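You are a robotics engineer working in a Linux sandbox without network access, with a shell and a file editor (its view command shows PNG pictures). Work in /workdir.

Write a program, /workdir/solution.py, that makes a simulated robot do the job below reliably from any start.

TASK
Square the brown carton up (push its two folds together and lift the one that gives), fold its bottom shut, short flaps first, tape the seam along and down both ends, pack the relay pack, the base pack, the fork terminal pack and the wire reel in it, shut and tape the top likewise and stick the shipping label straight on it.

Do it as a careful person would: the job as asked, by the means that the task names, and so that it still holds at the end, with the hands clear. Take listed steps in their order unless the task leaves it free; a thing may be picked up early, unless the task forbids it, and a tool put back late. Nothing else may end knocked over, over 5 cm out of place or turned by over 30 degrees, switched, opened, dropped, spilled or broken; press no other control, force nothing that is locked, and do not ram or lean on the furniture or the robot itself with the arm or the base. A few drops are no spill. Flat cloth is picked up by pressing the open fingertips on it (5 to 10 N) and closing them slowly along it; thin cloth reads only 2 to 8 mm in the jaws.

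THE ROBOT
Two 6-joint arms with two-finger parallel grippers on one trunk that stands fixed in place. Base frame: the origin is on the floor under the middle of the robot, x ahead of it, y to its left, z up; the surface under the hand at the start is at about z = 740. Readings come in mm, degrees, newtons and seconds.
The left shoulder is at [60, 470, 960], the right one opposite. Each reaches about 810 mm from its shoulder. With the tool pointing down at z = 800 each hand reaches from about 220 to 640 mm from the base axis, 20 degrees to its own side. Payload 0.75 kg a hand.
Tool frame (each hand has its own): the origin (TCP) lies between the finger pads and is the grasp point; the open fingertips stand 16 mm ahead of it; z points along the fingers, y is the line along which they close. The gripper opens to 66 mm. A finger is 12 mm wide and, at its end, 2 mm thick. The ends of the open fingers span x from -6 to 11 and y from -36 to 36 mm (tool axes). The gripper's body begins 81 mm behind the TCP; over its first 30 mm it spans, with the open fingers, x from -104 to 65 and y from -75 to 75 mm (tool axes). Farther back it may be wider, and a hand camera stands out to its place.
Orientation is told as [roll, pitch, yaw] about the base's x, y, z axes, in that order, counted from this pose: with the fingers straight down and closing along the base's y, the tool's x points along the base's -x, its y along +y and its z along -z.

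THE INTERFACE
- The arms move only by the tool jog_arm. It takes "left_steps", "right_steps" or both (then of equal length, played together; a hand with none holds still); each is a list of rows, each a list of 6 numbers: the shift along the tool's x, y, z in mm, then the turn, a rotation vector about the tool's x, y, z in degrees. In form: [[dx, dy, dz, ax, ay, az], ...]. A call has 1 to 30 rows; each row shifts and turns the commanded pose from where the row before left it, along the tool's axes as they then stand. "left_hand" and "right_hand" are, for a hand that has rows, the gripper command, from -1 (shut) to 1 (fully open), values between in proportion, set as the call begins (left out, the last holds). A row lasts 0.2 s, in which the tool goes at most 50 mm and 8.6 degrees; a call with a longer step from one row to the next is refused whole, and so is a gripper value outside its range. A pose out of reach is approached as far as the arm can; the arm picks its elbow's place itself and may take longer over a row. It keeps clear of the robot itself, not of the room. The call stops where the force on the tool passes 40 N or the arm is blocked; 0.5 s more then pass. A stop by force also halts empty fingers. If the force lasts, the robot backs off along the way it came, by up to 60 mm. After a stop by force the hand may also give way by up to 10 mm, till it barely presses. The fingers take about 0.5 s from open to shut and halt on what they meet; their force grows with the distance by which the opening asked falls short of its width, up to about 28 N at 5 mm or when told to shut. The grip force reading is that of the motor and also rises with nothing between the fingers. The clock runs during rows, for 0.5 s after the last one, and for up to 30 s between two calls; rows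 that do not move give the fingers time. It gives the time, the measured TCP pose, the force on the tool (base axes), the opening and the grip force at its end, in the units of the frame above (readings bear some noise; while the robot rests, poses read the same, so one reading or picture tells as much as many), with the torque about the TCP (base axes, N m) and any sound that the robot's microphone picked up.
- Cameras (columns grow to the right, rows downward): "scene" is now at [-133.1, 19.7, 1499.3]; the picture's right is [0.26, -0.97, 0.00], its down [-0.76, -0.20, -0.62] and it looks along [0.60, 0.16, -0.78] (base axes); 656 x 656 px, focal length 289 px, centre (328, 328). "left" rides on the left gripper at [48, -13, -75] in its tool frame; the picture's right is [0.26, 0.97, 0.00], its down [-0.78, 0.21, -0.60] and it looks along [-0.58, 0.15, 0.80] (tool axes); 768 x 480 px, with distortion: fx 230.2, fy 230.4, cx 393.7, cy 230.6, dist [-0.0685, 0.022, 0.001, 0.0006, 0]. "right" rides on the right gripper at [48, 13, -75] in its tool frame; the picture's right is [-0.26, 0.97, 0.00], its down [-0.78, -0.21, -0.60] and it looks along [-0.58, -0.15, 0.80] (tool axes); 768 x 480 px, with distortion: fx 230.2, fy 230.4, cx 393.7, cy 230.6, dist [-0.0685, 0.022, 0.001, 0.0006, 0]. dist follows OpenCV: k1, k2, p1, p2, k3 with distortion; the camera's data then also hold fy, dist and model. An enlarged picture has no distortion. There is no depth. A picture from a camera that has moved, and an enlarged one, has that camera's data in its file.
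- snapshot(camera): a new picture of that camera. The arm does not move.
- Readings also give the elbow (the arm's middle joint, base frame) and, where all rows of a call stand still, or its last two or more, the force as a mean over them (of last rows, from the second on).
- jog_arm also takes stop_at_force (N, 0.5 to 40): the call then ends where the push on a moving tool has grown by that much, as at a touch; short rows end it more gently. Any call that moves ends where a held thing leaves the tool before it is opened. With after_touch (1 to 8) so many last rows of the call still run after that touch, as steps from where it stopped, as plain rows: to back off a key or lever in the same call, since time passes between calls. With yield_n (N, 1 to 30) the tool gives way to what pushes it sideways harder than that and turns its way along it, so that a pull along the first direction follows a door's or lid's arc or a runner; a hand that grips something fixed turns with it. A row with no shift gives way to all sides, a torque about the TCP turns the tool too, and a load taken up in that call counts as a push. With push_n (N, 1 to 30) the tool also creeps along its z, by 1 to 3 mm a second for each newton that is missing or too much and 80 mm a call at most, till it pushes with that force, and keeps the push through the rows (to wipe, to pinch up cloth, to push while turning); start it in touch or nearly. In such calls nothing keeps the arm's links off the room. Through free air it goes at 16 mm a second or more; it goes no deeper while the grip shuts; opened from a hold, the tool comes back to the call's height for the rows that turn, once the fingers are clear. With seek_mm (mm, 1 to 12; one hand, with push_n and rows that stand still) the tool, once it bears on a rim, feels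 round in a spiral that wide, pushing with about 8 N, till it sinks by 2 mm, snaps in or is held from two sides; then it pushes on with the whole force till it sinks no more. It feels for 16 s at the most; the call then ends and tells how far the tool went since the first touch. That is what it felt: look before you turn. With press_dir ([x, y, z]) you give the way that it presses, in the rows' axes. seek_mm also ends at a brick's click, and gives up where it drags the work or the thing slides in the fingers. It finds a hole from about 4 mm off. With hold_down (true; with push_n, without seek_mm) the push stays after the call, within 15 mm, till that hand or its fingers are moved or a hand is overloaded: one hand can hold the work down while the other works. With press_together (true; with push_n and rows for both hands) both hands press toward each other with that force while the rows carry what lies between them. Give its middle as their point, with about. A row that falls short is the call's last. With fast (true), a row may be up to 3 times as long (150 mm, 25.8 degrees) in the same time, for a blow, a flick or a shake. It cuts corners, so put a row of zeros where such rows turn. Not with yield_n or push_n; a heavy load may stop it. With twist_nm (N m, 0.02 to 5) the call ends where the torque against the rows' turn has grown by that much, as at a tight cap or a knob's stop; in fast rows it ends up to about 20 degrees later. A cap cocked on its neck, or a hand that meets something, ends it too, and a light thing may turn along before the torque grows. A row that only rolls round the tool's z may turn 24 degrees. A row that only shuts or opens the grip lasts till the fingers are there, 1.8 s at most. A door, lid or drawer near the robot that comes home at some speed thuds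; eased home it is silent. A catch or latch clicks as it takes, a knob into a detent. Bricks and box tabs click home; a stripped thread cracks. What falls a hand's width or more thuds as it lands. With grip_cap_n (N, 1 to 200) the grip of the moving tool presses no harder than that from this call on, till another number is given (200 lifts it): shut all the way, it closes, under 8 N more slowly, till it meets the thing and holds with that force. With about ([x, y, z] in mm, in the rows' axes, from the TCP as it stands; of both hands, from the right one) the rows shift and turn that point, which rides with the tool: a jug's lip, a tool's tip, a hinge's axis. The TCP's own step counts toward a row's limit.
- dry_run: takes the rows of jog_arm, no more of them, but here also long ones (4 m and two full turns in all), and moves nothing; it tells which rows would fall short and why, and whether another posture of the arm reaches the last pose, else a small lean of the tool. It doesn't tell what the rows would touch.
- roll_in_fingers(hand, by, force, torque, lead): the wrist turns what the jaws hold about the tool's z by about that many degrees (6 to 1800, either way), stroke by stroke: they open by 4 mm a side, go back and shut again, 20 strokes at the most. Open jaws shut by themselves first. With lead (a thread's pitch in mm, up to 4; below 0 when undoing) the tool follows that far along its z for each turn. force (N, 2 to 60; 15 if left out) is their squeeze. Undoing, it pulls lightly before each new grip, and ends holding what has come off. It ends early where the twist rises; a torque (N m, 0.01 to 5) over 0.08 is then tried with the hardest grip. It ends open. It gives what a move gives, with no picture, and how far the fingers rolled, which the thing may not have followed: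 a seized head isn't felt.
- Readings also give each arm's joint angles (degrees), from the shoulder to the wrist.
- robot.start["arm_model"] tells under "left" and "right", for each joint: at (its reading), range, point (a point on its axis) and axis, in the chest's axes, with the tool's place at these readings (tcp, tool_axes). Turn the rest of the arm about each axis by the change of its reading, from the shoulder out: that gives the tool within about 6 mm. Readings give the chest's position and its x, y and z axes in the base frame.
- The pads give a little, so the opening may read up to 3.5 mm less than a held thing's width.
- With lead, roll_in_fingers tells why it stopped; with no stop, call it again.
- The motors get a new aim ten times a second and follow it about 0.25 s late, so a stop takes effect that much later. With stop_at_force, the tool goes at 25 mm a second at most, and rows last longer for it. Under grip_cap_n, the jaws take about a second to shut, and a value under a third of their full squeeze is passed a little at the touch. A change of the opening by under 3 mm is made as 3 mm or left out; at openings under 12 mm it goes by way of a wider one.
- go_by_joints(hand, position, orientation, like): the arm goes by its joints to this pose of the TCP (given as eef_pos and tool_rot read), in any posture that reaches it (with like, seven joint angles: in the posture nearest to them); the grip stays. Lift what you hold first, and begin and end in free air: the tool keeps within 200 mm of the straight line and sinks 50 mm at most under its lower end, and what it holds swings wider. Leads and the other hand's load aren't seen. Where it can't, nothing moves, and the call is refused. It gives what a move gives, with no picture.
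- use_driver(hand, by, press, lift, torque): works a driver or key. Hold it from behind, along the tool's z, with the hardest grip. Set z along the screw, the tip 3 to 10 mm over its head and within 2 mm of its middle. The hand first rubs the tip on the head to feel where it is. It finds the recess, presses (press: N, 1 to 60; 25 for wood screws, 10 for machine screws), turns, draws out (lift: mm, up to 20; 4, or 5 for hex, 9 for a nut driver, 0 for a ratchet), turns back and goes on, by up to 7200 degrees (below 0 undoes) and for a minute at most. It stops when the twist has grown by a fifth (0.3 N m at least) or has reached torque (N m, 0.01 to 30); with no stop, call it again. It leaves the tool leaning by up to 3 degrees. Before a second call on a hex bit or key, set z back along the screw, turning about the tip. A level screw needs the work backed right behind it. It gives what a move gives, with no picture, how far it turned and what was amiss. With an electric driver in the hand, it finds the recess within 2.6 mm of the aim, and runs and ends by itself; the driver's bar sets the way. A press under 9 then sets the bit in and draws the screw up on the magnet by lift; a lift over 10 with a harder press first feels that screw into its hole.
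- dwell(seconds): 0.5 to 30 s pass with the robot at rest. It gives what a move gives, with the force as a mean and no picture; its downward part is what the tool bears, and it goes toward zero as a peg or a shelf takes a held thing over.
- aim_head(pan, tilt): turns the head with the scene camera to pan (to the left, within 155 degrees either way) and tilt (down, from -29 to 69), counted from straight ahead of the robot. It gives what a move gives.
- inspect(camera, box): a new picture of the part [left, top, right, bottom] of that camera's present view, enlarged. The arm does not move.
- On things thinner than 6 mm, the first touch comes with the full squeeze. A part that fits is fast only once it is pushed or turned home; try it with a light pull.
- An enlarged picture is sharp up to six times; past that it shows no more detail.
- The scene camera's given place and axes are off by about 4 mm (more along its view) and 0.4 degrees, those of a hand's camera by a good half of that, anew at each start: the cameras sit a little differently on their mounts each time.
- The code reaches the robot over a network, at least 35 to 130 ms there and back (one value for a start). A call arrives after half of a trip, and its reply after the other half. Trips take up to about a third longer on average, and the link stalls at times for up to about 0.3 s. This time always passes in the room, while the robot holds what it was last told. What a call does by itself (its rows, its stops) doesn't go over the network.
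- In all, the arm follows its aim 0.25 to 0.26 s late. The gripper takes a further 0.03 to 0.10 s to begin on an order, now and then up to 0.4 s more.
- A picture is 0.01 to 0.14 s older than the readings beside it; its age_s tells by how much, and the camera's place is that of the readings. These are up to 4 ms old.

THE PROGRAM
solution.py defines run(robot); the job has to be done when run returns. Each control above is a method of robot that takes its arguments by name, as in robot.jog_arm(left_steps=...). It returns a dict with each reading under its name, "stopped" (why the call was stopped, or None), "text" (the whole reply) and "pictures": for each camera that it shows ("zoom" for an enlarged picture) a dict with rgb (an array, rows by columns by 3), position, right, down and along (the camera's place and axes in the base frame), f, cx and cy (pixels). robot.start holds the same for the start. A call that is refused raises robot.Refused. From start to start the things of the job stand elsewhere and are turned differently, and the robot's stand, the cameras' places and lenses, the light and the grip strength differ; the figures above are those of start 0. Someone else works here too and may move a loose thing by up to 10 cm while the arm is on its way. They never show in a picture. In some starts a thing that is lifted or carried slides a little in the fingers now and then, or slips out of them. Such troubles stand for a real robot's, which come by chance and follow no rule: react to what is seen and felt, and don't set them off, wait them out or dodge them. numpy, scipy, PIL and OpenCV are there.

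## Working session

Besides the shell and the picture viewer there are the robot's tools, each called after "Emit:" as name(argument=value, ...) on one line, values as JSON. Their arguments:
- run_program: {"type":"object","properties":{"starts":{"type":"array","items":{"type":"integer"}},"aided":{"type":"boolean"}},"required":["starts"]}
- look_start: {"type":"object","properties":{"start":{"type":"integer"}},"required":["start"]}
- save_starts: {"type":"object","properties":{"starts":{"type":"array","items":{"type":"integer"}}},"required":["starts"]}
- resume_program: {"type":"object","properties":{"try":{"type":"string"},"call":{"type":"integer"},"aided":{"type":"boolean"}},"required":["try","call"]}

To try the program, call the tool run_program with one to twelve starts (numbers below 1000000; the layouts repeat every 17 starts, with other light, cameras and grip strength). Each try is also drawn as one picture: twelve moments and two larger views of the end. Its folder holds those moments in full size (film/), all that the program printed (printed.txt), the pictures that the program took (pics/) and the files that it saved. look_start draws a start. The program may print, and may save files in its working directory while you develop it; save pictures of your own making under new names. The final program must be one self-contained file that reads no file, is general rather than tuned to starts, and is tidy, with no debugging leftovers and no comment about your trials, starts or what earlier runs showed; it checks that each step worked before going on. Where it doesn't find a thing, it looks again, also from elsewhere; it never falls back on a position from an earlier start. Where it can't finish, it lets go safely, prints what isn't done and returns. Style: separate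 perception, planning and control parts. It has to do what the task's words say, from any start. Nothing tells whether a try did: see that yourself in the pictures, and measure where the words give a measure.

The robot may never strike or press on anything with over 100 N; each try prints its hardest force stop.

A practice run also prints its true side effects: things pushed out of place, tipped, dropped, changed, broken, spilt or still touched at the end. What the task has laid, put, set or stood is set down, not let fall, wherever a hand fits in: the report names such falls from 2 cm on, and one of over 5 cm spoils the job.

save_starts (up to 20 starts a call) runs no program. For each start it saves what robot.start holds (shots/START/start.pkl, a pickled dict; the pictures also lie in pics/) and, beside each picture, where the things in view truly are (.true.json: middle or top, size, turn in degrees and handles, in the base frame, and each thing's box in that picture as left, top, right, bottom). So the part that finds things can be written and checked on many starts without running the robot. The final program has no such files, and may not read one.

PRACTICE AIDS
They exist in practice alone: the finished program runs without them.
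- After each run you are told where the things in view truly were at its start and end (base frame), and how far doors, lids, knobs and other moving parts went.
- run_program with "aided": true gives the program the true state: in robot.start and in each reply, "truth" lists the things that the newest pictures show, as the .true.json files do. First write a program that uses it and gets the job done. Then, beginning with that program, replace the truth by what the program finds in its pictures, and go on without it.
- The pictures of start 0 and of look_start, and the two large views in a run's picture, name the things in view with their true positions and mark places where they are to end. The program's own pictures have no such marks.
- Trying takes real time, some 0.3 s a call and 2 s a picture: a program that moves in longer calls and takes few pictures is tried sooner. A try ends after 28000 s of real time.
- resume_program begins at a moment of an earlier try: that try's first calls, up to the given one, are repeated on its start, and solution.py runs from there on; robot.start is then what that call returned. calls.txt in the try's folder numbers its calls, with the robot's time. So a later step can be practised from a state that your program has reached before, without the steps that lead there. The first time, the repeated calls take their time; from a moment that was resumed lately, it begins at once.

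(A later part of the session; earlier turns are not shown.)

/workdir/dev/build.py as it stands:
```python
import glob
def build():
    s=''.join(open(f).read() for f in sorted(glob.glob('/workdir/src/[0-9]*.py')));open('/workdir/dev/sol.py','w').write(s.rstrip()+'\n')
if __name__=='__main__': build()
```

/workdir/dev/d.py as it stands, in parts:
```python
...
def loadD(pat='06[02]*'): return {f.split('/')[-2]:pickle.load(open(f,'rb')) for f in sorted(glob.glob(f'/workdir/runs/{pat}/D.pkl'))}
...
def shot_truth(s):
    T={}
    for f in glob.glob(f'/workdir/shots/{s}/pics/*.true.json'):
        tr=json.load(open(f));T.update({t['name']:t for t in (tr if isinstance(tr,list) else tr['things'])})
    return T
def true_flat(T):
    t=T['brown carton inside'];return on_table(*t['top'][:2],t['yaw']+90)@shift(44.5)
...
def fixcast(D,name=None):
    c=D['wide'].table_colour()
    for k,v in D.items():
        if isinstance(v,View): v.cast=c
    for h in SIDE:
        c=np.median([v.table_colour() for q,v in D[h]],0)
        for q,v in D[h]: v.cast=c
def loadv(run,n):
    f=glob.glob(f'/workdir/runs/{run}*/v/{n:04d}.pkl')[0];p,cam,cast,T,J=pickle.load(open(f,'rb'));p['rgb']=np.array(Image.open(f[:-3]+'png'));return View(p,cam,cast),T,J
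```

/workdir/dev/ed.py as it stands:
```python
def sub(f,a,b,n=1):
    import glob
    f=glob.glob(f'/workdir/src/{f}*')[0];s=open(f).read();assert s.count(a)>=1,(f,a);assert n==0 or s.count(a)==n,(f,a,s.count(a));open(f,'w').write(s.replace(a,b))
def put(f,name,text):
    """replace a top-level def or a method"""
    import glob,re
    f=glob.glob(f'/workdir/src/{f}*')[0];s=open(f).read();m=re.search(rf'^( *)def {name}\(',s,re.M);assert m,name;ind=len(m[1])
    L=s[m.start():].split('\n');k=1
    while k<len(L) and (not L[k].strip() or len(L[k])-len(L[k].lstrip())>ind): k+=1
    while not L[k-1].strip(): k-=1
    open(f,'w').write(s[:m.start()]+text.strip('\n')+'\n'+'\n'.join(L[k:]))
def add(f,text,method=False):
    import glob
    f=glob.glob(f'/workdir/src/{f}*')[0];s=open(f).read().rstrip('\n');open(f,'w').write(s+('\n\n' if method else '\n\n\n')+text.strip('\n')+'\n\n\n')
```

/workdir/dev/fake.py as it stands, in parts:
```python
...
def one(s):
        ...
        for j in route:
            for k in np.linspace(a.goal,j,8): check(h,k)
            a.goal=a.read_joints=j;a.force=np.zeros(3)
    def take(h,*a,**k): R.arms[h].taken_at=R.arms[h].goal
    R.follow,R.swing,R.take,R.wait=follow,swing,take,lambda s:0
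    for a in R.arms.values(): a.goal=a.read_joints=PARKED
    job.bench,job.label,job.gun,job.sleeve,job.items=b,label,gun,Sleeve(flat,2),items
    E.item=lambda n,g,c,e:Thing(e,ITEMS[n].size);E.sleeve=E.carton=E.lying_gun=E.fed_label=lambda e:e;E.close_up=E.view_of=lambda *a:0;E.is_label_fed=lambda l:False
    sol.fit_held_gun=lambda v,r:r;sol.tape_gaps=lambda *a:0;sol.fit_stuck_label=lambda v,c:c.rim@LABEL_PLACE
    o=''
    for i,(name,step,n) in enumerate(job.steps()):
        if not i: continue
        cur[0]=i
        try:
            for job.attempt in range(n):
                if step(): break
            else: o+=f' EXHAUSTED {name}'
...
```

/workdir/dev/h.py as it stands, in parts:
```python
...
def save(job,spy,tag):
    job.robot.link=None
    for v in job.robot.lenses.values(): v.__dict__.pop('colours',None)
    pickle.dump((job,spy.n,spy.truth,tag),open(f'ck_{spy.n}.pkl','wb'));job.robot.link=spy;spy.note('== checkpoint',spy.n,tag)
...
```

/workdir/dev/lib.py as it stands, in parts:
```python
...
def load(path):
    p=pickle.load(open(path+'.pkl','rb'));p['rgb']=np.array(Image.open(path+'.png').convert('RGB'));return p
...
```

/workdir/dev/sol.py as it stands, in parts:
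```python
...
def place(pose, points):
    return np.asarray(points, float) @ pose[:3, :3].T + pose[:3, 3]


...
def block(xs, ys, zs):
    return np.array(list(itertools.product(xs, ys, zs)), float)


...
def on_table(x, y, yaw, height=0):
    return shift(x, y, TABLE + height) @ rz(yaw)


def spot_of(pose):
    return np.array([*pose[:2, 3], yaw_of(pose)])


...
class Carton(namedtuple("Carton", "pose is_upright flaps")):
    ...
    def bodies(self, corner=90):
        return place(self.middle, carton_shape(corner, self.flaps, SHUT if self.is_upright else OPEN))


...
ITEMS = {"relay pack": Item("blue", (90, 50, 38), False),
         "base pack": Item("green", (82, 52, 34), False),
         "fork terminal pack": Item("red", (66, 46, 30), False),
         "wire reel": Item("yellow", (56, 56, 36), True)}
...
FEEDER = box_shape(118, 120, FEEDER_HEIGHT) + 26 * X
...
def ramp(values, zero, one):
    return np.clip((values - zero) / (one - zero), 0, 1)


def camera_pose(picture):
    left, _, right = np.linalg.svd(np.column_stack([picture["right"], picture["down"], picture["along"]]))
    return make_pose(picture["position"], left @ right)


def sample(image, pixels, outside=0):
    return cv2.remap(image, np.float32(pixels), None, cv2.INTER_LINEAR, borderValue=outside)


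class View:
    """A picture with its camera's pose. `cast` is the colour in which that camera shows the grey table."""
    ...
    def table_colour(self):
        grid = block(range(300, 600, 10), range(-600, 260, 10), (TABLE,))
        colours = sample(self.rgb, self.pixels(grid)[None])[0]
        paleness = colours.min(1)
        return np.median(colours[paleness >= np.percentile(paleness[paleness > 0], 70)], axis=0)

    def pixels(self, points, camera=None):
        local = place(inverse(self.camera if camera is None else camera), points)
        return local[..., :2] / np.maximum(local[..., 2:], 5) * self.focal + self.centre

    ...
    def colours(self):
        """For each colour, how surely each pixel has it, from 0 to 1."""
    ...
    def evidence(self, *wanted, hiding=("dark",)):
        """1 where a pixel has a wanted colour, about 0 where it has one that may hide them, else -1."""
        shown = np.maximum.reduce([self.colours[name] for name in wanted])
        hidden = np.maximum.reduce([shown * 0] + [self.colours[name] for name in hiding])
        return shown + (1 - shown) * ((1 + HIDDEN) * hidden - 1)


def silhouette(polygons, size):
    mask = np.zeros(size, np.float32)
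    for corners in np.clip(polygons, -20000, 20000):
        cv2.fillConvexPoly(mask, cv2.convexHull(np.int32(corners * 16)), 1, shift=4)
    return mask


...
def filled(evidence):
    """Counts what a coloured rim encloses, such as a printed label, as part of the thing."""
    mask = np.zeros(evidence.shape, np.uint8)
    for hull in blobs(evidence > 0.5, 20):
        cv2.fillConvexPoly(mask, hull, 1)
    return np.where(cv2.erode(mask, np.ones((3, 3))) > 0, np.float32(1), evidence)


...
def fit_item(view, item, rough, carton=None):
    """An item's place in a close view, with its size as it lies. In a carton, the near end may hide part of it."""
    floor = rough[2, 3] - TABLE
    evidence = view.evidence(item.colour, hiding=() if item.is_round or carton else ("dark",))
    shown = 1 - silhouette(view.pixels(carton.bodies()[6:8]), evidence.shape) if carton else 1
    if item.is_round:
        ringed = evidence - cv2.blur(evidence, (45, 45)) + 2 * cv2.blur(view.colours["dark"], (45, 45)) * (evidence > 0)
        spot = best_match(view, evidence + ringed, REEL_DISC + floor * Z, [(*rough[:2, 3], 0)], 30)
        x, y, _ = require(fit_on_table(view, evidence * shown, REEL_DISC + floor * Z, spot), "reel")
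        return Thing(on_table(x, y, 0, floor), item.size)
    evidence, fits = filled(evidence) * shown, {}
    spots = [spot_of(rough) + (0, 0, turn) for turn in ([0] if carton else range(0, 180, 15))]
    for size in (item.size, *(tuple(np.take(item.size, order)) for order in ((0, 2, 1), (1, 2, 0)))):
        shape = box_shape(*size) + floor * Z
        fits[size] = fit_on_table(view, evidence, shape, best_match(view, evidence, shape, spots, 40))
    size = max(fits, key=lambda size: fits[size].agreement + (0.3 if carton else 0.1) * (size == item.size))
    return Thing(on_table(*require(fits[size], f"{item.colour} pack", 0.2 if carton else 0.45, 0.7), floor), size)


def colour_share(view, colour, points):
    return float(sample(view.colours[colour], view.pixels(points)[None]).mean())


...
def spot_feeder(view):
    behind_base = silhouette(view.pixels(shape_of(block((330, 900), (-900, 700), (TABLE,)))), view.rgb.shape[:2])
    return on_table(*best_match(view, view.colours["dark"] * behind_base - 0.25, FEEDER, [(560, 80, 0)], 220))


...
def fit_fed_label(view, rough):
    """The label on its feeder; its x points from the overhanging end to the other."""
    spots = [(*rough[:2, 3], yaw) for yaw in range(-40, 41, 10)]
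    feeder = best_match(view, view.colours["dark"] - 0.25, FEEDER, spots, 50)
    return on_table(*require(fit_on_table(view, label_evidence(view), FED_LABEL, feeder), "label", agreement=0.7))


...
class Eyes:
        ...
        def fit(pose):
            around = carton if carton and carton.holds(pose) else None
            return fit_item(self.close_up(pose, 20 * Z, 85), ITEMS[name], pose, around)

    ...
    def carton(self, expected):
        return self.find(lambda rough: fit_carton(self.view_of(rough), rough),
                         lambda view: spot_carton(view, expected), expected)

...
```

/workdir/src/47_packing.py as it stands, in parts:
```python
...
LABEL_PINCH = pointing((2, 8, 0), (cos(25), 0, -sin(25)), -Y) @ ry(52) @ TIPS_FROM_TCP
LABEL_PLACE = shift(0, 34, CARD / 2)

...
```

```bash
cd /workdir/dev; ls ../shots | tr '\n' ' '; cat > col.py <<'EOF'
from d import *
S={}
def shot(s):
    st=pickle.load(open(f'/workdir/shots/{s}/start.pkl','rb'));p=st['pictures']['scene'];v=View(p,camera_pose(p));v.cast=v.table_colour();return v,shot_truth(s)
if __name__=='__main__':
  for s in sorted(map(int,os.listdir('/workdir/shots'))):
    v,T=shot(s)
    def col(k,P):
        c=(np.median(sample(v.rgb,v.pixels(P)[None])[0],0)+3)/v.cast;S.setdefault(k,[]).append((np.log(c[0]/c[1]),np.log(c[2]/c[1]),np.log(c[2]/c[0]),c.max()))
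    if 'shipping label' in T:
        t=T['shipping label'];L=on_table(*t['centre'][:2],t['yaw']+90)
        if colour_share(v,'white',place(L,block(range(-50,50,5),range(-30,31,5),(75,))))>.8:
            col('feeder top',place(L,block(range(0,70,4),(-49,49),(75,))));col('feeder front',place(L,block((-33,),range(-40,41,4),(12,18))))
    if 'brown carton inside' in T:
        P=place(true_flat(T),block(range(-100,101,8),range(-240,100,8),(10,)))
        ok=sample(v.colours['dark'],v.pixels(P)[None])[0]<.1
        if ok.mean()>.3: col('card',P[ok])
    col('base',block(range(0,150,10),range(-300,300,10),(833,)))
  for k,a in S.items(): print(k,len(a),'warm cold c-w light');print(np.percentile(a,(0,5,50,95,100),axis=0).T)
EOF
python3 col.py
```

```text
0 1 10 100 101 102 103 104 105 106 107 108 109 11 110 111 112 113 114 115 116 117 118 119 12 120 121 122 123 124 125 126 127 128 129 13 130 131 132 133 134 135 136 137 138 139 14 15 16 2 3 4 5 6 7 8 9 feeder top 29 warm cold c-w light
[[-0.09 -0.08 -0.05 -0.    0.04]
 [-0.    0.03  0.09  0.12  0.12]
 [-0.03  0.03  0.15  0.19  0.21]
 [ 0.26  0.33  0.39  0.49  1.  ]]
feeder front 29 warm cold c-w light
[[-0.09 -0.08 -0.04 -0.    0.  ]
 [ 0.01  0.02  0.08  0.14  0.15]
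 [ 0.02  0.02  0.12  0.21  0.23]
 [ 0.31  0.33  0.44  0.8   0.89]]
card 57 warm cold c-w light
[[ 0.18  0.19  0.2   0.22  0.22]
 [-0.31 -0.3  -0.28 -0.26 -0.26]
 [-0.52 -0.51 -0.48 -0.46 -0.45]
 [ 0.63  0.66  0.71  0.76  0.8 ]]
base 57 warm cold c-w light
[[-0.04 -0.03 -0.01  0.01  0.02]
 [ 0.03  0.04  0.06  0.09  0.1 ]
 [ 0.04  0.05  0.07  0.1   0.12]
 [ 0.23  0.25  0.27  0.29  0.29]]
```

```bash
cd /workdir/dev; cat > /tmp/e.py <<'EOF'
import sys;sys.path.insert(0,'/workdir/dev')
from ed import *
sub('30','''            "grey": ''','''            "slate": ramp(light, 0.68, 0.55) * ramp(cold - warm, -0.02, 0.05) * ramp(vivid, 0.5, 0.35),
            "grey": ''')
sub('35','view.colours["dark"] * behind_base - 0.25','view.colours["slate"] * behind_base - 0.25')
sub('35','view.colours["dark"] - 0.25, FEEDER','view.colours["slate"] - 0.25, FEEDER')
sub('35','''    shown = 1 - silhouette(view.pixels(carton.bodies()[6:8]), evidence.shape) if carton else 1
''','''    shown = np.maximum.reduce([filled(view.colours[other.colour]) for other in ITEMS.values() if other != item]) < 0.5
    if carton:
        shown &= silhouette(view.pixels(carton.bodies()[6:8]), evidence.shape) == 0
''')
sub('35','''with its size as it lies. In a carton, the near end may hide part of it.''','''with its size as it lies. Other items or a carton's near end may hide some.''')
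EOF
python3 /tmp/e.py; cat > /tmp/t.py <<'EOF'
import sys;sys.path.insert(0,'/workdir/dev')
from d import *
req=sol.require
def r2(fit,what,*a,**k): print(f'  {what} {fit.values} {fit.seen:.2f} {fit.agreement:.2f}');return fit.values
sol.require=r2
for run in sorted(glob.glob('/workdir/runs/088*')):
    run=os.path.basename(run);L=open(f'/workdir/runs/{run}/log.txt').read().split('\n')
    i=[k for k,l in enumerate(L) if 'fit label' in l][0];n=int(L[i-1].split()[0])
    fit_fed_label(loadv(run,n)[0],spot_feeder(loadv(run,n-1)[0]))
for k,D in loadD().items():
    fixcast(D);w=D['wide'];w.__dict__.pop('colours',None);print(k,spot_of(spot_feeder(w))[:2]-shot_truth(int(k.split('start')[1])%17).get('shipping label',{'centre':[0,0]})['centre'][:2],end=' ')
print()
v,T,J=loadv('088_start2',133);fit_item(v,ITEMS['relay pack'],on_table(570,280,0))
EOF
python3 /tmp/t.py
```

```text
  label [574.14 151.74 -10.53] 0.94 0.95
  label [571.64 212.06  -6.17] 0.96 0.96
  label [583.35   4.87  -0.38] 0.95 0.97
  label [607.82 -55.54  -2.01] 0.96 0.99
060_start10 [ 4.18 -0.34] 062_start0 [-11.57  -0.87] 062_start2 [-1.95  0.36] 062_start8 [6.6 7.8] 
  blue pack [560.8  284.28   0.38] 0.54 1.00
```

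```bash
cd /workdir; ls runs/002_start16 runs/003_start16 | tr '\n' ' '; python3 - <<'EOF'
from PIL import Image
i=Image.open('/workdir/runs/088_start0/v/0071.png');w=i.width;print(i.size)
i.crop((int(w*.33),int(w*.16),int(w*.63),int(w*.39))).resize((900,690),Image.LANCZOS).save('/workdir/v/a.png')
EOF
```

```text
runs/002_start16: calls.txt film film.png pics printed.txt solution.py z0.png z1.png z2.png z3.png z4.png z5.png z6.png z7.png z8.png  runs/003_start16: calls.txt film film.png g0.pkl g0.png g1.pkl g1.png g2.pkl g2.png g3.pkl g3.png h0.pkl h0.png h1.pkl h1.png h2.pkl h2.png h3.pkl h3.png k0.pkl k0.png k1.pkl k1.png k2.pkl k2.png k3.pkl k3.png log.pkl pics printed.txt solution.py (656, 656)
```

View /workdir/v/a.png

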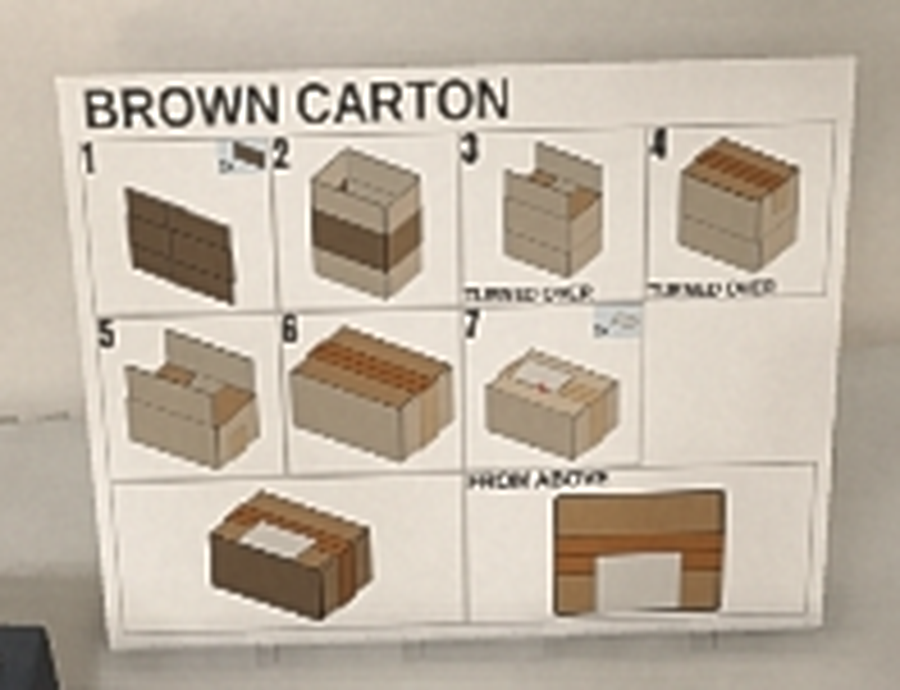

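```bash
cd /workdir; sed -i 's/LABEL_PLACE = shift(0, 34, CARD \/ 2)/LABEL_PLACE = shift(0, 29, CARD \/ 2)/' src/47_packing.py; python3 dev/build.py; (cd dev; OMP_NUM_THREADS=1 sed -i 's/sol.tape_gaps=lambda/sol.has_given=lambda *a:1;sol.tape_gaps=lambda/' fake.py; OMP_NUM_THREADS=1 python3 fake.py); cat > solution.py <<'EOF'
import sys; sys.path.insert(0,'/workdir/dev'); import h
def run(robot): h.go(robot, setbacks=3)
EOF
```

```text
0 
1 
2 
3 
4 1.make_room:1859r clr=-5
5 
6 
7 
8 
9 
10 
11 
12 
13 
14 
15 
16 
```

Emit:
run_program(starts=[102,103,104,105,106,110,113,114,116,118], aided=true)

```text
start 102: the program ran to its end; ended at 480 s after 222 calls; force stops 4, the hardest at 47 N; side effects: none; picture: runs/095_start102/film.png
truly, at the start (base frame, mm): brown carton middle [361.0, -85.0, 742.0], turned -67.0 degrees; relay pack middle [320.0, 122.0, 759.0], turned -98.0 degrees; brown carton inside top [320.0, -102.0, 818.0], turned -67.0 degrees; base pack middle [351.0, 351.0, 757.0], turned 75.0 degrees; fork terminal pack middle [435.0, 147.0, 755.0], turned -51.0 degrees; wire reel middle [389.0, 238.0, 758.0], turned 102.0 degrees; shipping label middle [569.0, 158.0, 815.0], turned -100.0 degrees; brown carton back wall middle [419.0, -223.0, 751.0], turned to 178.0 degrees (shut 90.0, open 0.0); brown carton back bottom flap middle [337.0, -257.0, 751.0], turned to 0.0 degrees (shut 90.0, open 0.0); brown carton back top flap middle [501.0, -189.0, 751.0], turned to 0.0 degrees (shut 90.0, open 0.0); brown carton left wall middle [348.0, -52.0, 748.0], turned to 2.0 degrees (shut 90.0, open 0.0); brown carton front bottom flap middle [279.0, -119.0, 742.0], turned to 0.0 degrees (shut 90.0, open 0.0); brown carton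 left bottom flap middle [269.0, -85.0, 748.0], turned to 0.0 degrees (shut 90.0, open 0.0); brown carton front top flap middle [443.0, -51.0, 742.0], turned to 0.0 degrees (shut 90.0, open 0.0); brown carton left top flap middle [426.0, -20.0, 748.0], turned to 0.0 degrees (shut 90.0, open 0.0); label feeder middle [595.0, 154.0, 777.0], turned -100.0 degrees
truly, at the end (base frame, mm): brown carton middle [325.0, 8.0, 742.0], turned -81.0 degrees; relay pack middle [392.0, 429.0, 759.0], turned -90.0 degrees; base pack middle [351.0, 351.0, 757.0], turned 75.0 degrees; fork terminal pack middle [262.0, 411.0, 755.0], turned -90.0 degrees; wire reel middle [265.0, 319.0, 758.0], turned 102.0 degrees; shipping label middle [569.0, 158.0, 815.0], turned -100.0 degrees; brown carton right wall middle [343.0, -101.0, 819.0], turned to 90.6 degrees (shut 90.0, open 0.0); brown carton left wall middle [306.0, 119.0, 819.0], turned to 90.6 degrees (shut 90.0, open 0.0); brown carton right top flap middle [426.0, -87.0, 819.0], turned to -0.0 degrees (shut 90.0, open 0.0); brown carton left top flap middle [390.0, 133.0, 819.0], turned to -0.0 degrees (shut 90.0, open 0.0); brown carton right bottom flap middle [259.0, -115.0, 819.0], turned to -0.0 degrees (shut 90.0, open 0.0); brown carton left bottom flap middle [223.0, 105.0, 819.0], turned to 1.3 degrees (shut 90.0, open 0.0); brown carton back wall middle [324.0, 10.0, 895.0], turned to 89.4 degrees (shut 90.0, open 0.0); brown carton back top flap middle [412.0, 24.0, 895.0], turned to 0.0 degrees (shut 90.0, open 0.0); brown carton back bottom flap middle [237.0, -4.0, 896.0], turned to -0.7 degrees (shut 90.0, open 0.0); brown carton front top flap middle [412.0, 23.0, 742.0], turned to 0.2 degrees (shut 90.0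, open 0.0)
truly, parts that move: brown carton back wall turns from 90 (shut) to 0 (open) degrees: 178 at the start, 46.1 to 178 on the way, 89.4 at the end; brown carton back bottom flap turns from 90 (shut) to 0 (open) degrees: 0 at the start, -0.7 to 0 on the way, -0.7 at the end; brown carton back top flap turns from 90 (shut) to 0 (open) degrees: 0 at the start, 0 to 0 on the way, 0 at the end; brown carton left wall turns from 90 (shut) to 0 (open) degrees: 2 at the start, 2 to 133.9 on the way, 90.6 at the end; brown carton front bottom flap turns from 90 (shut) to 0 (open) degrees: 0 at the start, 0 to 0.1 on the way, 0.1 at the end; brown carton left bottom flap turns from 90 (shut) to 0 (open) degrees: 0 at the start, 0 to 2.3 on the way, 1.3 at the end; brown carton front top flap turns from 90 (shut) to 0 (open) degrees: 0 at the start, 0 to 0.2 on the way, 0.2 at the end; brown carton left top flap turns from 90 (shut) to 0 (open) degrees: 0 at the start, 0 to 0 on the way, -0 at the end
setback 177 a hand did not get along its way stand_carton_up:1967 carry_between_hands:1939 settle:1627
setback 192 a hand did not get along its way stand_carton_up:1967 carry_between_hands:1939 settle:1627
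setback 207 a hand did not get along its way stand_carton_up:1967 carry_between_hands:1939 settle:1627
setback 222 a hand did not get along its way stand_carton_up:1967 carry_between_hands:1939 settle:1627
GAVE UP standing the carton up 
0:0, 1:81,92,104,115, 2:121,126,131,136,141, 3:142,167, 4:168,185,200,215, end 222 428s

start 103: the program ran to its end; ended at 566 s after 251 calls; force stops 3, the hardest at 42 N; side effects: spares bases is still touched; picture: runs/095_start103/film.png
truly, at the start (base frame, mm): brown carton middle [414.0, -168.0, 742.0], turned -78.0 degrees; relay pack middle [311.0, 44.0, 759.0], turned -142.0 degrees; brown carton inside top [371.0, -177.0, 818.0], turned -78.0 degrees; base pack middle [291.0, 203.0, 757.0], turned -17.0 degrees; fork terminal pack middle [425.0, 63.0, 755.0], turned -165.0 degrees; wire reel middle [409.0, 227.0, 758.0], turned 12.0 degrees; shipping label middle [531.0, 107.0, 815.0], turned -103.0 degrees; brown carton front bottom flap middle [327.0, -186.0, 742.0], turned to 0.0 degrees (shut 90.0, open 0.0); brown carton left bottom flap middle [324.0, -151.0, 748.0], turned to 0.0 degrees (shut 90.0, open 0.0); brown carton back bottom flap middle [358.0, -333.0, 751.0], turned to 0.0 degrees (shut 90.0, open 0.0); brown carton left wall middle [407.0, -134.0, 748.0], turned to 2.0 degrees (shut 90.0, open 0.0); brown carton back wall middle [445.0, -315.0, 751.0], turned to 178.0 degrees (shut 90.0, open 0.0); label feeder middle [557.0, 101.0, 777.0], turned -103.0 degrees; brown carton left top flap middle [490.0, -117.0, 748.0], turned to 0.0 degrees (shut 90.0, open 0.0); brown carton front top flap middle [501.0, -150.0, 742.0], turned to 0.0 degrees (shut 90.0, open 0.0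); brown carton back top flap middle [532.0, -297.0, 751.0], turned to 0.0 degrees (shut 90.0, open 0.0)
truly, at the end (base frame, mm): brown carton middle [350.0, 90.0, 742.0], turned -93.0 degrees; relay pack middle [487.0, 310.0, 759.0], turned -90.0 degrees; base pack middle [358.0, 315.0, 757.0], turned -91.0 degrees; fork terminal pack middle [419.0, 374.0, 755.0], turned -91.0 degrees; wire reel middle [272.0, 317.0, 758.0], turned 12.0 degrees; shipping label middle [531.0, 107.0, 815.0], turned -103.0 degrees; brown carton right wall middle [345.0, -18.0, 819.0], turned to 92.9 degrees (shut 90.0, open 0.0); brown carton left wall middle [355.0, 206.0, 819.0], turned to 92.9 degrees (shut 90.0, open 0.0); brown carton right top flap middle [429.0, -22.0, 818.0], turned to -0.0 degrees (shut 90.0, open 0.0); brown carton left top flap middle [440.0, 202.0, 819.0], turned to 0.0 degrees (shut 90.0, open 0.0); brown carton right bottom flap middle [260.0, -14.0, 818.0], turned to -0.0 degrees (shut 90.0, open 0.0); brown carton left bottom flap middle [270.0, 210.0, 819.0], turned to 0.0 degrees (shut 90.0, open 0.0); brown carton back wall middle [350.0, 98.0, 895.0], turned to 87.1 degrees (shut 90.0, open 0.0); brown carton back top flap middle [439.0, 94.0, 895.0], turned to 0.0 degrees (shut 90.0, open 0.0); brown carton back bottom flap middle [261.0, 102.0, 895.0], turned to 0.3 degrees (shut 90.0, open 0.0); brown carton front top flap middle [438.0, 86.0, 742.0], turned to 0.1 degrees (shut 90.0, open 0.0)
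truly, parts that move: brown carton front bottom flap turns from 90 (shut) to 0 (open) degrees: 0 at the start, 0 to 0.4 on the way, 0.4 at the end; brown carton left bottom flap turns from 90 (shut) to 0 (open) degrees: 0 at the start, 0 to 0 on the way, 0 at the end; brown carton back bottom flap turns from 90 (shut) to 0 (open) degrees: 0 at the start, 0 to 0.3 on the way, 0.3 at the end; brown carton left wall turns from 90 (shut) to 0 (open) degrees: 2 at the start, 2 to 135 on the way, 92.9 at the end; brown carton back wall turns from 90 (shut) to 0 (open) degrees: 178 at the start, 45 to 178 on the way, 87.1 at the end; brown carton left top flap turns from 90 (shut) to 0 (open) degrees: 0 at the start, 0 to 0 on the way, 0 at the end; brown carton front top flap turns from 90 (shut) to 0 (open) degrees: 0 at the start, 0 to 0.1 on the way, 0.1 at the end; brown carton back top flap turns from 90 (shut) to 0 (open) degrees: 0 at the start, 0 to 0 on the way, 0 at the end
setback 114 something slipped from the fingers make_room:1860 move:1584 follow:1557
setback 220 a hand did not get along its way stand_carton_up:1967 carry_between_hands:1939 settle:1627
setback 235 a hand did not get along its way stand_carton_up:1967 carry_between_hands:1939 settle:1627
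setback 251 a hand did not get along its way stand_carton_up:1967 carry_between_hands:1939 settle:1627
GAVE UP standing the carton up 
0:0, 1:81,92,105,118,134, 2:140,146,151, 3:152,179,209, 4:210,228,243, end 251 527s

start 104: the program ran to its end; ended at 1078 s after 483 calls; force stops 0; side effects: spares gun is still touched; picture: runs/095_start104/film.png
truly, at the start (base frame, mm): brown carton middle [450.0, -225.0, 742.0], turned -90.0 degrees; relay pack middle [348.0, -65.0, 759.0], turned -176.0 degrees; brown carton inside top [405.0, -225.0, 818.0], turned -90.0 degrees; base pack middle [324.0, 39.0, 757.0], turned 8.0 degrees; fork terminal pack middle [480.0, 166.0, 755.0], turned 121.0 degrees; wire reel middle [430.0, 78.0, 758.0], turned 77.0 degrees; shipping label middle [580.0, 10.0, 815.0], turned -90.0 degrees; brown carton left bottom flap middle [365.0, -190.0, 748.0], turned to 0.0 degrees (shut 90.0, open 0.0); brown carton front bottom flap middle [361.0, -225.0, 742.0], turned to 0.0 degrees (shut 90.0, open 0.0); brown carton left wall middle [450.0, -190.0, 748.0], turned to 2.0 degrees (shut 90.0, open 0.0); brown carton back bottom flap middle [361.0, -375.0, 751.0], turned to 0.0 degrees (shut 90.0, open 0.0); brown carton back wall middle [450.0, -375.0, 751.0], turned to 178.0 degrees (shut 90.0, open 0.0); label feeder middle [606.0, 10.0, 777.0], turned -90.0 degrees; brown carton left top flap middle [535.0, -190.0, 748.0], turned to 0.0 degrees (shut 90.0, open 0.0); brown carton front top flap middle [539.0, -225.0, 742.0], turned to 0.0 degrees (shut 90.0, open 0.0); brown carton back top flap middle [539.0, -375.0, 751.0], turned to 0.0 degrees (shut 90.0, open 0.0)
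truly, at the end (base frame, mm): brown carton middle [343.0, -133.0, 866.0], turned -12.0 degrees; relay pack middle [554.0, 284.0, 759.0], turned -89.0 degrees; brown carton inside top [358.0, -58.0, 911.0], turned -12.0 degrees; base pack middle [464.0, 278.0, 757.0], turned 90.0 degrees; fork terminal pack middle [312.0, 282.0, 755.0], turned 91.0 degrees; wire reel middle [385.0, 277.0, 758.0], turned 77.0 degrees; shipping label middle [580.0, 10.0, 815.0], turned -90.0 degrees; red tape gun middle [368.0, -252.0, 1082.0], turned 20.0 degrees; brown carton front bottom flap middle [351.0, -95.0, 917.0], turned to 90.3 degrees (shut 90.0, open 0.0); brown carton right bottom flap middle [433.0, -72.0, 913.0], turned to 90.0 degrees (shut 90.0, open 0.0); brown carton left bottom flap middle [288.0, -44.0, 913.0], turned to 90.0 degrees (shut 90.0, open 0.0); brown carton back bottom flap middle [370.0, -21.0, 917.0], turned to 90.3 degrees (shut 90.0, open 0.0); brown carton left wall middle [251.0, -35.0, 866.0], turned to 88.2 degrees (shut 90.0, open 0.0); brown carton front top flap middle [343.0, -132.0, 778.0], turned to 0.9 degrees (shut 90.0, open 0.0); brown carton back wall middle [378.0, 17.0, 866.0], turned to 91.8 degrees (shut 90.0, open 0.0); brown carton left top flap middle [251.0, -35.0, 782.0], turned to -0.0 degrees (shut 90.0, open 0.0)
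truly, parts that move: brown carton left bottom flap turns from 90 (shut) to 0 (open) degrees: 0 at the start, 0 to 150.5 on the way, 90 at the end; brown carton front bottom flap turns from 90 (shut) to 0 (open) degrees: 0 at the start, -1.4 to 90.3 on the way, 90.3 at the end; brown carton left wall turns from 90 (shut) to 0 (open) degrees: 2 at the start, 2 to 134.9 on the way, 88.2 at the end; brown carton back bottom flap turns from 90 (shut) to 0 (open) degrees: 0 at the start, -1.5 to 90.3 on the way, 90.3 at the end; brown carton back wall turns from 90 (shut) to 0 (open) degrees: 178 at the start, 45.1 to 178 on the way, 91.8 at the end; brown carton left top flap turns from 90 (shut) to 0 (open) degrees: 0 at the start, 0 to 0 on the way, -0 at the end; brown carton front top flap turns from 90 (shut) to 0 (open) degrees: 0 at the start, -1.6 to 1.2 on the way, 0.9 at the end; brown carton back top flap turns from 90 (shut) to 0 (open) degrees: 0 at the start, -1.9 to 5.3 on the way, 0.1 at the end
setback 114 the green pack is not seen as expected make_room:1858 take_item:1841 find_item:1831
setback 379 the tape gun in the hand is not seen as expected tape:2017 show_gun:2051 fit_held_gun:669
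setback 456 the tape gun in the hand is not seen as expected tape:2017 show_gun:2051 fit_held_gun:669
setback 483 the tape gun in the hand is not seen as expected tape:2017 show_gun:2051 fit_held_gun:669
GAVE UP taping the bottom 
0:0, 1:79,90,102,118,138,153, 2:159,165,170,175, 3:176,203, 4:204, 5:220,240, 6:241,255, 7:256,268, 8:269,315,364,391,441,468, end 483 1094s

start 105: the program ran to its end; ended at 1235 s after 533 calls; force stops 0; side effects: none; picture: runs/095_start105/film.png
truly, at the start (base frame, mm): brown carton middle [380.0, -163.0, 742.0], turned -78.0 degrees; relay pack middle [371.0, 99.0, 759.0], turned 137.0 degrees; brown carton inside top [336.0, -173.0, 818.0], turned -78.0 degrees; base pack middle [404.0, 235.0, 757.0], turned -19.0 degrees; fork terminal pack middle [476.0, 25.0, 755.0], turned -6.0 degrees; wire reel middle [504.0, 302.0, 758.0], turned -151.0 degrees; shipping label middle [600.0, 140.0, 815.0], turned -70.0 degrees; brown carton left bottom flap middle [289.0, -147.0, 748.0], turned to 0.0 degrees (shut 90.0, open 0.0); brown carton left wall middle [373.0, -129.0, 748.0], turned to 2.0 degrees (shut 90.0, open 0.0); brown carton front bottom flap middle [293.0, -182.0, 742.0], turned to 0.0 degrees (shut 90.0, open 0.0); brown carton left top flap middle [456.0, -111.0, 748.0], turned to 0.0 degrees (shut 90.0, open 0.0); brown carton front top flap middle [467.0, -145.0, 742.0], turned to 0.0 degrees (shut 90.0, open 0.0); brown carton back bottom flap middle [324.0, -328.0, 751.0], turned to 0.0 degrees (shut 90.0, open 0.0); brown carton back wall middle [411.0, -310.0, 751.0], turned to 178.0 degrees (shut 90.0, open 0.0); brown carton back top flap middle [498.0, -292.0, 751.0], turned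 to 0.0 degrees (shut 90.0, open 0.0); label feeder middle [624.0, 149.0, 777.0], turned -70.0 degrees
truly, at the end (base frame, mm): brown carton middle [344.0, -132.0, 792.0], turned 159.0 degrees; relay pack middle [339.0, -61.0, 765.0], turned -20.0 degrees; base pack middle [408.0, -84.0, 765.0], turned 161.0 degrees; fork terminal pack middle [386.0, -24.0, 795.0], turned 159.0 degrees; wire reel middle [354.0, -97.0, 800.0], turned 96.0 degrees; shipping label middle [385.0, -34.0, 845.0], turned -109.0 degrees; red tape gun middle [557.0, -516.0, 769.0], turned -9.0 degrees
truly, parts that move: brown carton left bottom flap turns from 90 (shut) to 0 (open) degrees: 0 at the start, 0 to 146.5 on the way, 89.7 at the end; brown carton left wall turns from 90 (shut) to 0 (open) degrees: 2 at the start, 2 to 135 on the way, 89.4 at the end; brown carton front bottom flap turns from 90 (shut) to 0 (open) degrees: 0 at the start, -0.5 to 90.3 on the way, 90 at the end; brown carton left top flap turns from 90 (shut) to 0 (open) degrees: 0 at the start, -1.3 to 139 on the way, 90 at the end; brown carton front top flap turns from 90 (shut) to 0 (open) degrees: 0 at the start, -73 to 90.3 on the way, 90.2 at the end; brown carton back bottom flap turns from 90 (shut) to 0 (open) degrees: 0 at the start, -1.4 to 90 on the way, 90 at the end; brown carton back wall turns from 90 (shut) to 0 (open) degrees: 178 at the start, 45 to 178 on the way, 90.6 at the end; brown carton back top flap turns from 90 (shut) to 0 (open) degrees: 0 at the start, -73.8 to 90.3 on the way, 90.3 at the end
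DONE
0:0, 1:81,94,106,119,134, 2:140,146, 3:147,176, 4:177, 5:192,212, 6:213,227, 7:228,240, 8:241,288, 9:291, 10:305,325, 11:326,345, 12:347,365, 13:367,384, 14:393,410, 15:412,428, 16:429,442, 17:443,455, 18:456,500, 19:503, 20:522, end 533 1223s

start 106: the program ran to its end; ended at 332 s after 208 calls; force stops 0; side effects: none; picture: runs/095_start106/film.png
truly, at the start (base frame, mm): brown carton middle [414.0, -238.0, 742.0], turned -99.0 degrees; relay pack middle [636.0, -118.0, 759.0], turned 175.0 degrees; brown carton inside top [370.0, -230.0, 818.0], turned -99.0 degrees; base pack middle [348.0, 24.0, 757.0], turned -43.0 degrees; fork terminal pack middle [461.0, -66.0, 755.0], turned -109.0 degrees; wire reel middle [461.0, 164.0, 758.0], turned -27.0 degrees; shipping label middle [587.0, 10.0, 815.0], turned -91.0 degrees; brown carton back wall middle [389.0, -385.0, 751.0], turned to 178.0 degrees (shut 90.0, open 0.0); brown carton back bottom flap middle [301.0, -371.0, 751.0], turned to 0.0 degrees (shut 90.0, open 0.0); brown carton back top flap middle [477.0, -400.0, 751.0], turned to 0.0 degrees (shut 90.0, open 0.0); brown carton left wall middle [419.0, -203.0, 748.0], turned to 2.0 degrees (shut 90.0, open 0.0); brown carton front bottom flap middle [326.0, -223.0, 742.0], turned to 0.0 degrees (shut 90.0, open 0.0); brown carton front top flap middle [501.0, -252.0, 742.0], turned to 0.0 degrees (shut 90.0, open 0.0); brown carton left bottom flap middle [336.0, -189.0, 748.0], turned to 0.0 degrees (shut 90.0, open 0.0); brown carton left top flap middle [503.0, -217.0, 748.0], turned to 0.0 degrees (shut 90.0, open 0.0); red tape gun middle [570.0, -647.0, 769.0], turned -1.0 degrees
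truly, at the end (base frame, mm): relay pack middle [581.0, 279.0, 759.0], turned -91.0 degrees; brown carton inside top [370.0, -230.0, 818.0], turned -99.0 degrees; base pack middle [403.0, 277.0, 757.0], turned -90.0 degrees; fork terminal pack middle [492.0, 277.0, 755.0], turned 89.0 degrees; wire reel middle [319.0, 278.0, 758.0], turned -27.0 degrees; shipping label middle [587.0, 10.0, 815.0], turned -91.0 degrees; brown carton back wall middle [389.0, -385.0, 751.0], turned to 178.0 degrees (shut 90.0, open 0.0); brown carton back bottom flap middle [301.0, -371.0, 751.0], turned to 0.0 degrees (shut 90.0, open 0.0); brown carton back top flap middle [477.0, -400.0, 751.0], turned to 0.0 degrees (shut 90.0, open 0.0)
truly, parts that move: brown carton back wall turns from 90 (shut) to 0 (open) degrees: 178 at the start, 178 to 178 on the way, 178 at the end; brown carton back bottom flap turns from 90 (shut) to 0 (open) degrees: 0 at the start, 0 to 0 on the way, 0 at the end; brown carton back top flap turns from 90 (shut) to 0 (open) degrees: 0 at the start, 0 to 0 on the way, 0 at the end; brown carton left wall turns from 90 (shut) to 0 (open) degrees: 2 at the start, 2 to 2 on the way, 2 at the end; brown carton front bottom flap turns from 90 (shut) to 0 (open) degrees: 0 at the start, 0 to 0 on the way, 0 at the end; brown carton front top flap turns from 90 (shut) to 0 (open) degrees: 0 at the start, 0 to 0 on the way, 0 at the end; brown carton left bottom flap turns from 90 (shut) to 0 (open) degrees: 0 at the start, 0 to 0 on the way, 0 at the end; brown carton left top flap turns from 90 (shut) to 0 (open) degrees: 0 at the start, 0 to 0 on the way, 0 at the end
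setback 176 the red pack is not seen as expected make_room:1867 find_item:1831 item:1718
setback 187 the red pack is not seen as expected make_room:1867 find_item:1831 item:1718
setback 198 the red pack is not seen as expected make_room:1867 find_item:1831 item:1718
setback 208 the green pack is not seen as expected make_room:1867 find_item:1831 item:1718
GAVE UP making room for the carton 
0:0, 1:79,90,105,121,136,150,163,176,187,198, end 208 332s

start 110: the program ran to its end; ended at 297 s after 187 calls; force stops 0; side effects: none; picture: runs/095_start110/film.png
truly, at the start (base frame, mm): brown carton middle [481.0, -288.0, 742.0], turned -61.0 degrees; relay pack middle [367.0, -64.0, 759.0], turned -46.0 degrees; brown carton inside top [442.0, -309.0, 818.0], turned -61.0 degrees; base pack middle [334.0, 59.0, 757.0], turned 152.0 degrees; fork terminal pack middle [491.0, -82.0, 755.0], turned -110.0 degrees; wire reel middle [426.0, 81.0, 758.0], turned -173.0 degrees; shipping label middle [606.0, -61.0, 815.0], turned -92.0 degrees; brown carton left bottom flap middle [390.0, -298.0, 748.0], turned to 0.0 degrees (shut 90.0, open 0.0); brown carton front bottom flap middle [403.0, -331.0, 742.0], turned to 0.0 degrees (shut 90.0, open 0.0); brown carton left wall middle [464.0, -257.0, 748.0], turned to 2.0 degrees (shut 90.0, open 0.0); brown carton back bottom flap middle [475.0, -462.0, 751.0], turned to 0.0 degrees (shut 90.0, open 0.0); brown carton left top flap middle [539.0, -216.0, 748.0], turned to 0.0 degrees (shut 90.0, open 0.0); brown carton back wall middle [553.0, -419.0, 751.0], turned to 178.0 degrees (shut 90.0, open 0.0); brown carton front top flap middle [559.0, -245.0, 742.0], turned to 0.0 degrees (shut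 90.0, open 0.0); brown carton back top flap middle [631.0, -376.0, 751.0], turned to -0.0 degrees (shut 90.0, open 0.0); red tape gun middle [510.0, -655.0, 769.0], turned 13.0 degrees
truly, at the end (base frame, mm): relay pack middle [503.0, 234.0, 759.0], turned -91.0 degrees; brown carton inside top [442.0, -309.0, 818.0], turned -61.0 degrees; base pack middle [401.0, 229.0, 757.0], turned 89.0 degrees; fork terminal pack middle [598.0, 230.0, 755.0], turned 90.0 degrees; wire reel middle [313.0, 230.0, 758.0], turned -173.0 degrees; shipping label middle [606.0, -61.0, 815.0], turned -92.0 degrees; brown carton back bottom flap middle [475.0, -462.0, 751.0], turned to 0.0 degrees (shut 90.0, open 0.0); brown carton front bottom flap middle [403.0, -331.0, 742.0], turned to 0.0 degrees (shut 90.0, open 0.0); red tape gun middle [510.0, -655.0, 769.0], turned 13.0 degrees; brown carton left bottom flap middle [390.0, -298.0, 748.0], turned to 0.0 degrees (shut 90.0, open 0.0); brown carton back wall middle [553.0, -419.0, 751.0], turned to 178.0 degrees (shut 90.0, open 0.0)
truly, parts that move: brown carton left bottom flap turns from 90 (shut) to 0 (open) degrees: 0 at the start, 0 to 0 on the way, 0 at the end; brown carton front bottom flap turns from 90 (shut) to 0 (open) degrees: 0 at the start, 0 to 0 on the way, 0 at the end; brown carton left wall turns from 90 (shut) to 0 (open) degrees: 2 at the start, 2 to 2 on the way, 2 at the end; brown carton back bottom flap turns from 90 (shut) to 0 (open) degrees: 0 at the start, 0 to 0 on the way, 0 at the end; brown carton left top flap turns from 90 (shut) to 0 (open) degrees: 0 at the start, 0 to 0 on the way, 0 at the end; brown carton back wall turns from 90 (shut) to 0 (open) degrees: 178 at the start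, 178 to 178 on the way, 178 at the end; brown carton front top flap turns from 90 (shut) to 0 (open) degrees: 0 at the start, 0 to 0 on the way, 0 at the end; brown carton back top flap turns from 90 (shut) to 0 (open) degrees: -0 at the start, -0 to -0 on the way, -0 at the end
setback 160 the blue pack is not seen as expected make_room:1867 find_item:1831 item:1718
setback 169 the blue pack is not seen as expected make_room:1867 find_item:1831 item:1718
setback 178 the blue pack is not seen as expected make_room:1867 find_item:1831 item:1718
setback 187 the blue pack is not seen as expected make_room:1867 find_item:1831 item:1718
GAVE UP making room for the carton 
0:0, 1:79,93,105,118,135,149,160,169,178, end 187 318s

start 113: the program ran to its end; ended at 1034 s after 426 calls; force stops 1, the hardest at 52 N; side effects: spares gun is still touched; picture: runs/095_start113/film.png
truly, at the start (base frame, mm): brown carton middle [383.0, -163.0, 742.0], turned -88.0 degrees; relay pack middle [385.0, 180.0, 759.0], turned -170.0 degrees; brown carton inside top [338.0, -165.0, 818.0], turned -88.0 degrees; base pack middle [305.0, 193.0, 757.0], turned -1.0 degrees; fork terminal pack middle [342.0, 51.0, 755.0], turned -112.0 degrees; wire reel middle [492.0, 17.0, 758.0], turned 99.0 degrees; shipping label middle [509.0, 136.0, 815.0], turned -75.0 degrees; brown carton back wall middle [387.0, -313.0, 751.0], turned to 178.0 degrees (shut 90.0, open 0.0); brown carton left wall middle [382.0, -128.0, 748.0], turned to 2.0 degrees (shut 90.0, open 0.0); brown carton back top flap middle [476.0, -310.0, 751.0], turned to 0.0 degrees (shut 90.0, open 0.0); brown carton front top flap middle [472.0, -161.0, 742.0], turned to 0.0 degrees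 (shut 90.0, open 0.0); label feeder middle [534.0, 143.0, 777.0], turned -75.0 degrees; brown carton left top flap middle [467.0, -126.0, 748.0], turned to 0.0 degrees (shut 90.0, open 0.0); brown carton back bottom flap middle [298.0, -316.0, 751.0], turned to 0.0 degrees (shut 90.0, open 0.0); brown carton front bottom flap middle [294.0, -166.0, 742.0], turned to 0.0 degrees (shut 90.0, open 0.0); brown carton left bottom flap middle [297.0, -131.0, 748.0], turned to 0.0 degrees (shut 90.0, open 0.0)
truly, at the end (base frame, mm): brown carton middle [301.0, -182.0, 866.0], turned -17.0 degrees; relay pack middle [394.0, 311.0, 759.0], turned -91.0 degrees; brown carton inside top [324.0, -108.0, 911.0], turned -17.0 degrees; base pack middle [287.0, 313.0, 757.0], turned -90.0 degrees; fork terminal pack middle [490.0, 309.0, 755.0], turned -91.0 degrees; wire reel middle [567.0, 314.0, 758.0], turned -171.0 degrees; shipping label middle [509.0, 136.0, 815.0], turned -75.0 degrees; red tape gun middle [308.0, -297.0, 1082.0], turned 70.0 degrees; brown carton front bottom flap middle [310.0, -153.0, 940.0], turned to 53.3 degrees (shut 90.0, open 0.0); brown carton right bottom flap middle [392.0, -130.0, 914.0], turned to 88.7 degrees (shut 90.0, open 0.0); brown carton back bottom flap middle [334.0, -60.0, 944.0], turned to 45.3 degrees (shut 90.0, open 0.0); brown carton left bottom flap middle [252.0, -85.0, 914.0], turned to 88.1 degrees (shut 90.0, open 0.0); brown carton left wall middle [215.0, -75.0, 866.0], turned to 91.6 degrees (shut 90.0, open 0.0); brown carton front top flap middle [302.0, -181.0, 778.0], turned to 1.5 degrees (shut 90.0, open 0.0); brown carton back wall middle [342.0, -34.0, 866.0], turned to 88.4 degrees (shut 90.0, open 0.0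); brown carton right top flap middle [428.0, -141.0, 782.0], turned to 0.4 degrees (shut 90.0, open 0.0)
truly, parts that move: brown carton back wall turns from 90 (shut) to 0 (open) degrees: 178 at the start, 45 to 178 on the way, 88.4 at the end; brown carton left wall turns from 90 (shut) to 0 (open) degrees: 2 at the start, 2 to 135 on the way, 91.6 at the end; brown carton back top flap turns from 90 (shut) to 0 (open) degrees: 0 at the start, -0.2 to 1.3 on the way, 0.1 at the end; brown carton front top flap turns from 90 (shut) to 0 (open) degrees: 0 at the start, 0 to 6.9 on the way, 1.5 at the end; brown carton left top flap turns from 90 (shut) to 0 (open) degrees: 0 at the start, -0.1 to 0.2 on the way, 0.2 at the end; brown carton back bottom flap turns from 90 (shut) to 0 (open) degrees: 0 at the start, -1.4 to 77.8 on the way, 45.3 at the end; brown carton front bottom flap turns from 90 (shut) to 0 (open) degrees: 0 at the start, -10.2 to 90.3 on the way, 53.3 at the end; brown carton left bottom flap turns from 90 (shut) to 0 (open) degrees: 0 at the start, -1.1 to 144.1 on the way, 88.1 at the end
setback 289 a hand did not get along its way stand_carton_up:1967 carry_between_hands:1940 move:1584
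setback 371 the tape gun in the hand is not seen as expected tape:2017 show_gun:2051 fit_held_gun:669
setback 400 the tape gun in the hand is not seen as expected tape:2017 show_gun:2051 fit_held_gun:669
setback 426 the tape gun in the hand is not seen as expected tape:2017 show_gun:2051 fit_held_gun:669
GAVE UP taping the bottom 
0:0, 1:81,94,107,119,132, 2:138,144,149,154, 3:155,180,210,241,276, 4:277,297, 5:309,330, 6:331,344, 7:345,357, 8:358,383,412, end 426 904s

start 114: the program ran to its end; ended at 315 s after 200 calls; force stops 0; side effects: none; picture: runs/095_start114/film.png
truly, at the start (base frame, mm): brown carton middle [362.0, -249.0, 742.0], turned -81.0 degrees; relay pack middle [332.0, -56.0, 759.0], turned -85.0 degrees; brown carton inside top [318.0, -256.0, 818.0], turned -81.0 degrees; base pack middle [356.0, 39.0, 757.0], turned -93.0 degrees; fork terminal pack middle [455.0, -35.0, 755.0], turned -87.0 degrees; wire reel middle [327.0, 144.0, 758.0], turned 130.0 degrees; shipping label middle [527.0, 74.0, 815.0], turned -89.0 degrees; brown carton back top flap middle [472.0, -384.0, 751.0], turned to 0.0 degrees (shut 90.0, open 0.0); brown carton back wall middle [384.0, -398.0, 751.0], turned to 178.0 degrees (shut 90.0, open 0.0); label feeder middle [553.0, 74.0, 777.0], turned -89.0 degrees; brown carton back bottom flap middle [296.0, -411.0, 751.0], turned to 0.0 degrees (shut 90.0, open 0.0); brown carton front top flap middle [450.0, -236.0, 742.0], turned to 0.0 degrees (shut 90.0, open 0.0); brown carton left top flap middle [440.0, -202.0, 748.0], turned to 0.0 degrees (shut 90.0, open 0.0); brown carton left wall middle [356.0, -215.0, 748.0], turned to 2.0 degrees (shut 90.0, open 0.0); brown carton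 front bottom flap middle [274.0, -263.0, 742.0], turned to 0.0 degrees (shut 90.0, open 0.0); brown carton left bottom flap middle [272.0, -227.0, 748.0], turned to 0.0 degrees (shut 90.0, open 0.0)
truly, at the end (base frame, mm): relay pack middle [525.0, 285.0, 759.0], turned -90.0 degrees; brown carton inside top [318.0, -256.0, 818.0], turned -81.0 degrees; base pack middle [354.0, 280.0, 757.0], turned -90.0 degrees; fork terminal pack middle [436.0, 284.0, 755.0], turned 90.0 degrees; wire reel middle [268.0, 280.0, 758.0], turned 130.0 degrees; shipping label middle [527.0, 74.0, 815.0], turned -89.0 degrees; brown carton back bottom flap middle [296.0, -411.0, 751.0], turned to 0.0 degrees (shut 90.0, open 0.0); brown carton back wall middle [384.0, -398.0, 751.0], turned to 178.0 degrees (shut 90.0, open 0.0); red tape gun middle [452.0, -628.0, 769.0], turned -8.0 degrees; brown carton back top flap middle [472.0, -384.0, 751.0], turned to 0.0 degrees (shut 90.0, open 0.0)
truly, parts that move: brown carton back top flap turns from 90 (shut) to 0 (open) degrees: 0 at the start, 0 to 0 on the way, 0 at the end; brown carton back wall turns from 90 (shut) to 0 (open) degrees: 178 at the start, 178 to 178 on the way, 178 at the end; brown carton back bottom flap turns from 90 (shut) to 0 (open) degrees: 0 at the start, 0 to 0 on the way, 0 at the end; brown carton front top flap turns from 90 (shut) to 0 (open) degrees: 0 at the start, 0 to 0 on the way, 0 at the end; brown carton left top flap turns from 90 (shut) to 0 (open) degrees: 0 at the start, 0 to 0 on the way, 0 at the end; brown carton left wall turns from 90 (shut) to 0 (open) degrees: 2 at the start, 2 to 2 on the way, 2 at the end; brown carton front bottom flap turns from 90 (shut) to 0 (open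) degrees: 0 at the start, 0 to 0 on the way, 0 at the end; brown carton left bottom flap turns from 90 (shut) to 0 (open) degrees: 0 at the start, 0 to 0 on the way, 0 at the end
setback 161 the green pack is not seen as expected make_room:1867 find_item:1831 item:1718
setback 180 the red pack is not seen as expected make_room:1867 find_item:1831 item:1718
setback 190 the green pack is not seen as expected make_room:1867 find_item:1831 item:1718
setback 200 the green pack is not seen as expected make_room:1867 find_item:1831 item:1718
GAVE UP making room for the carton 
0:0, 1:79,90,103,116,133,149,161,180,190, end 200 332s

start 116: the program ran to its end; ended at 273 s after 178 calls; force stops 0; side effects: none; picture: runs/095_start116/film.png
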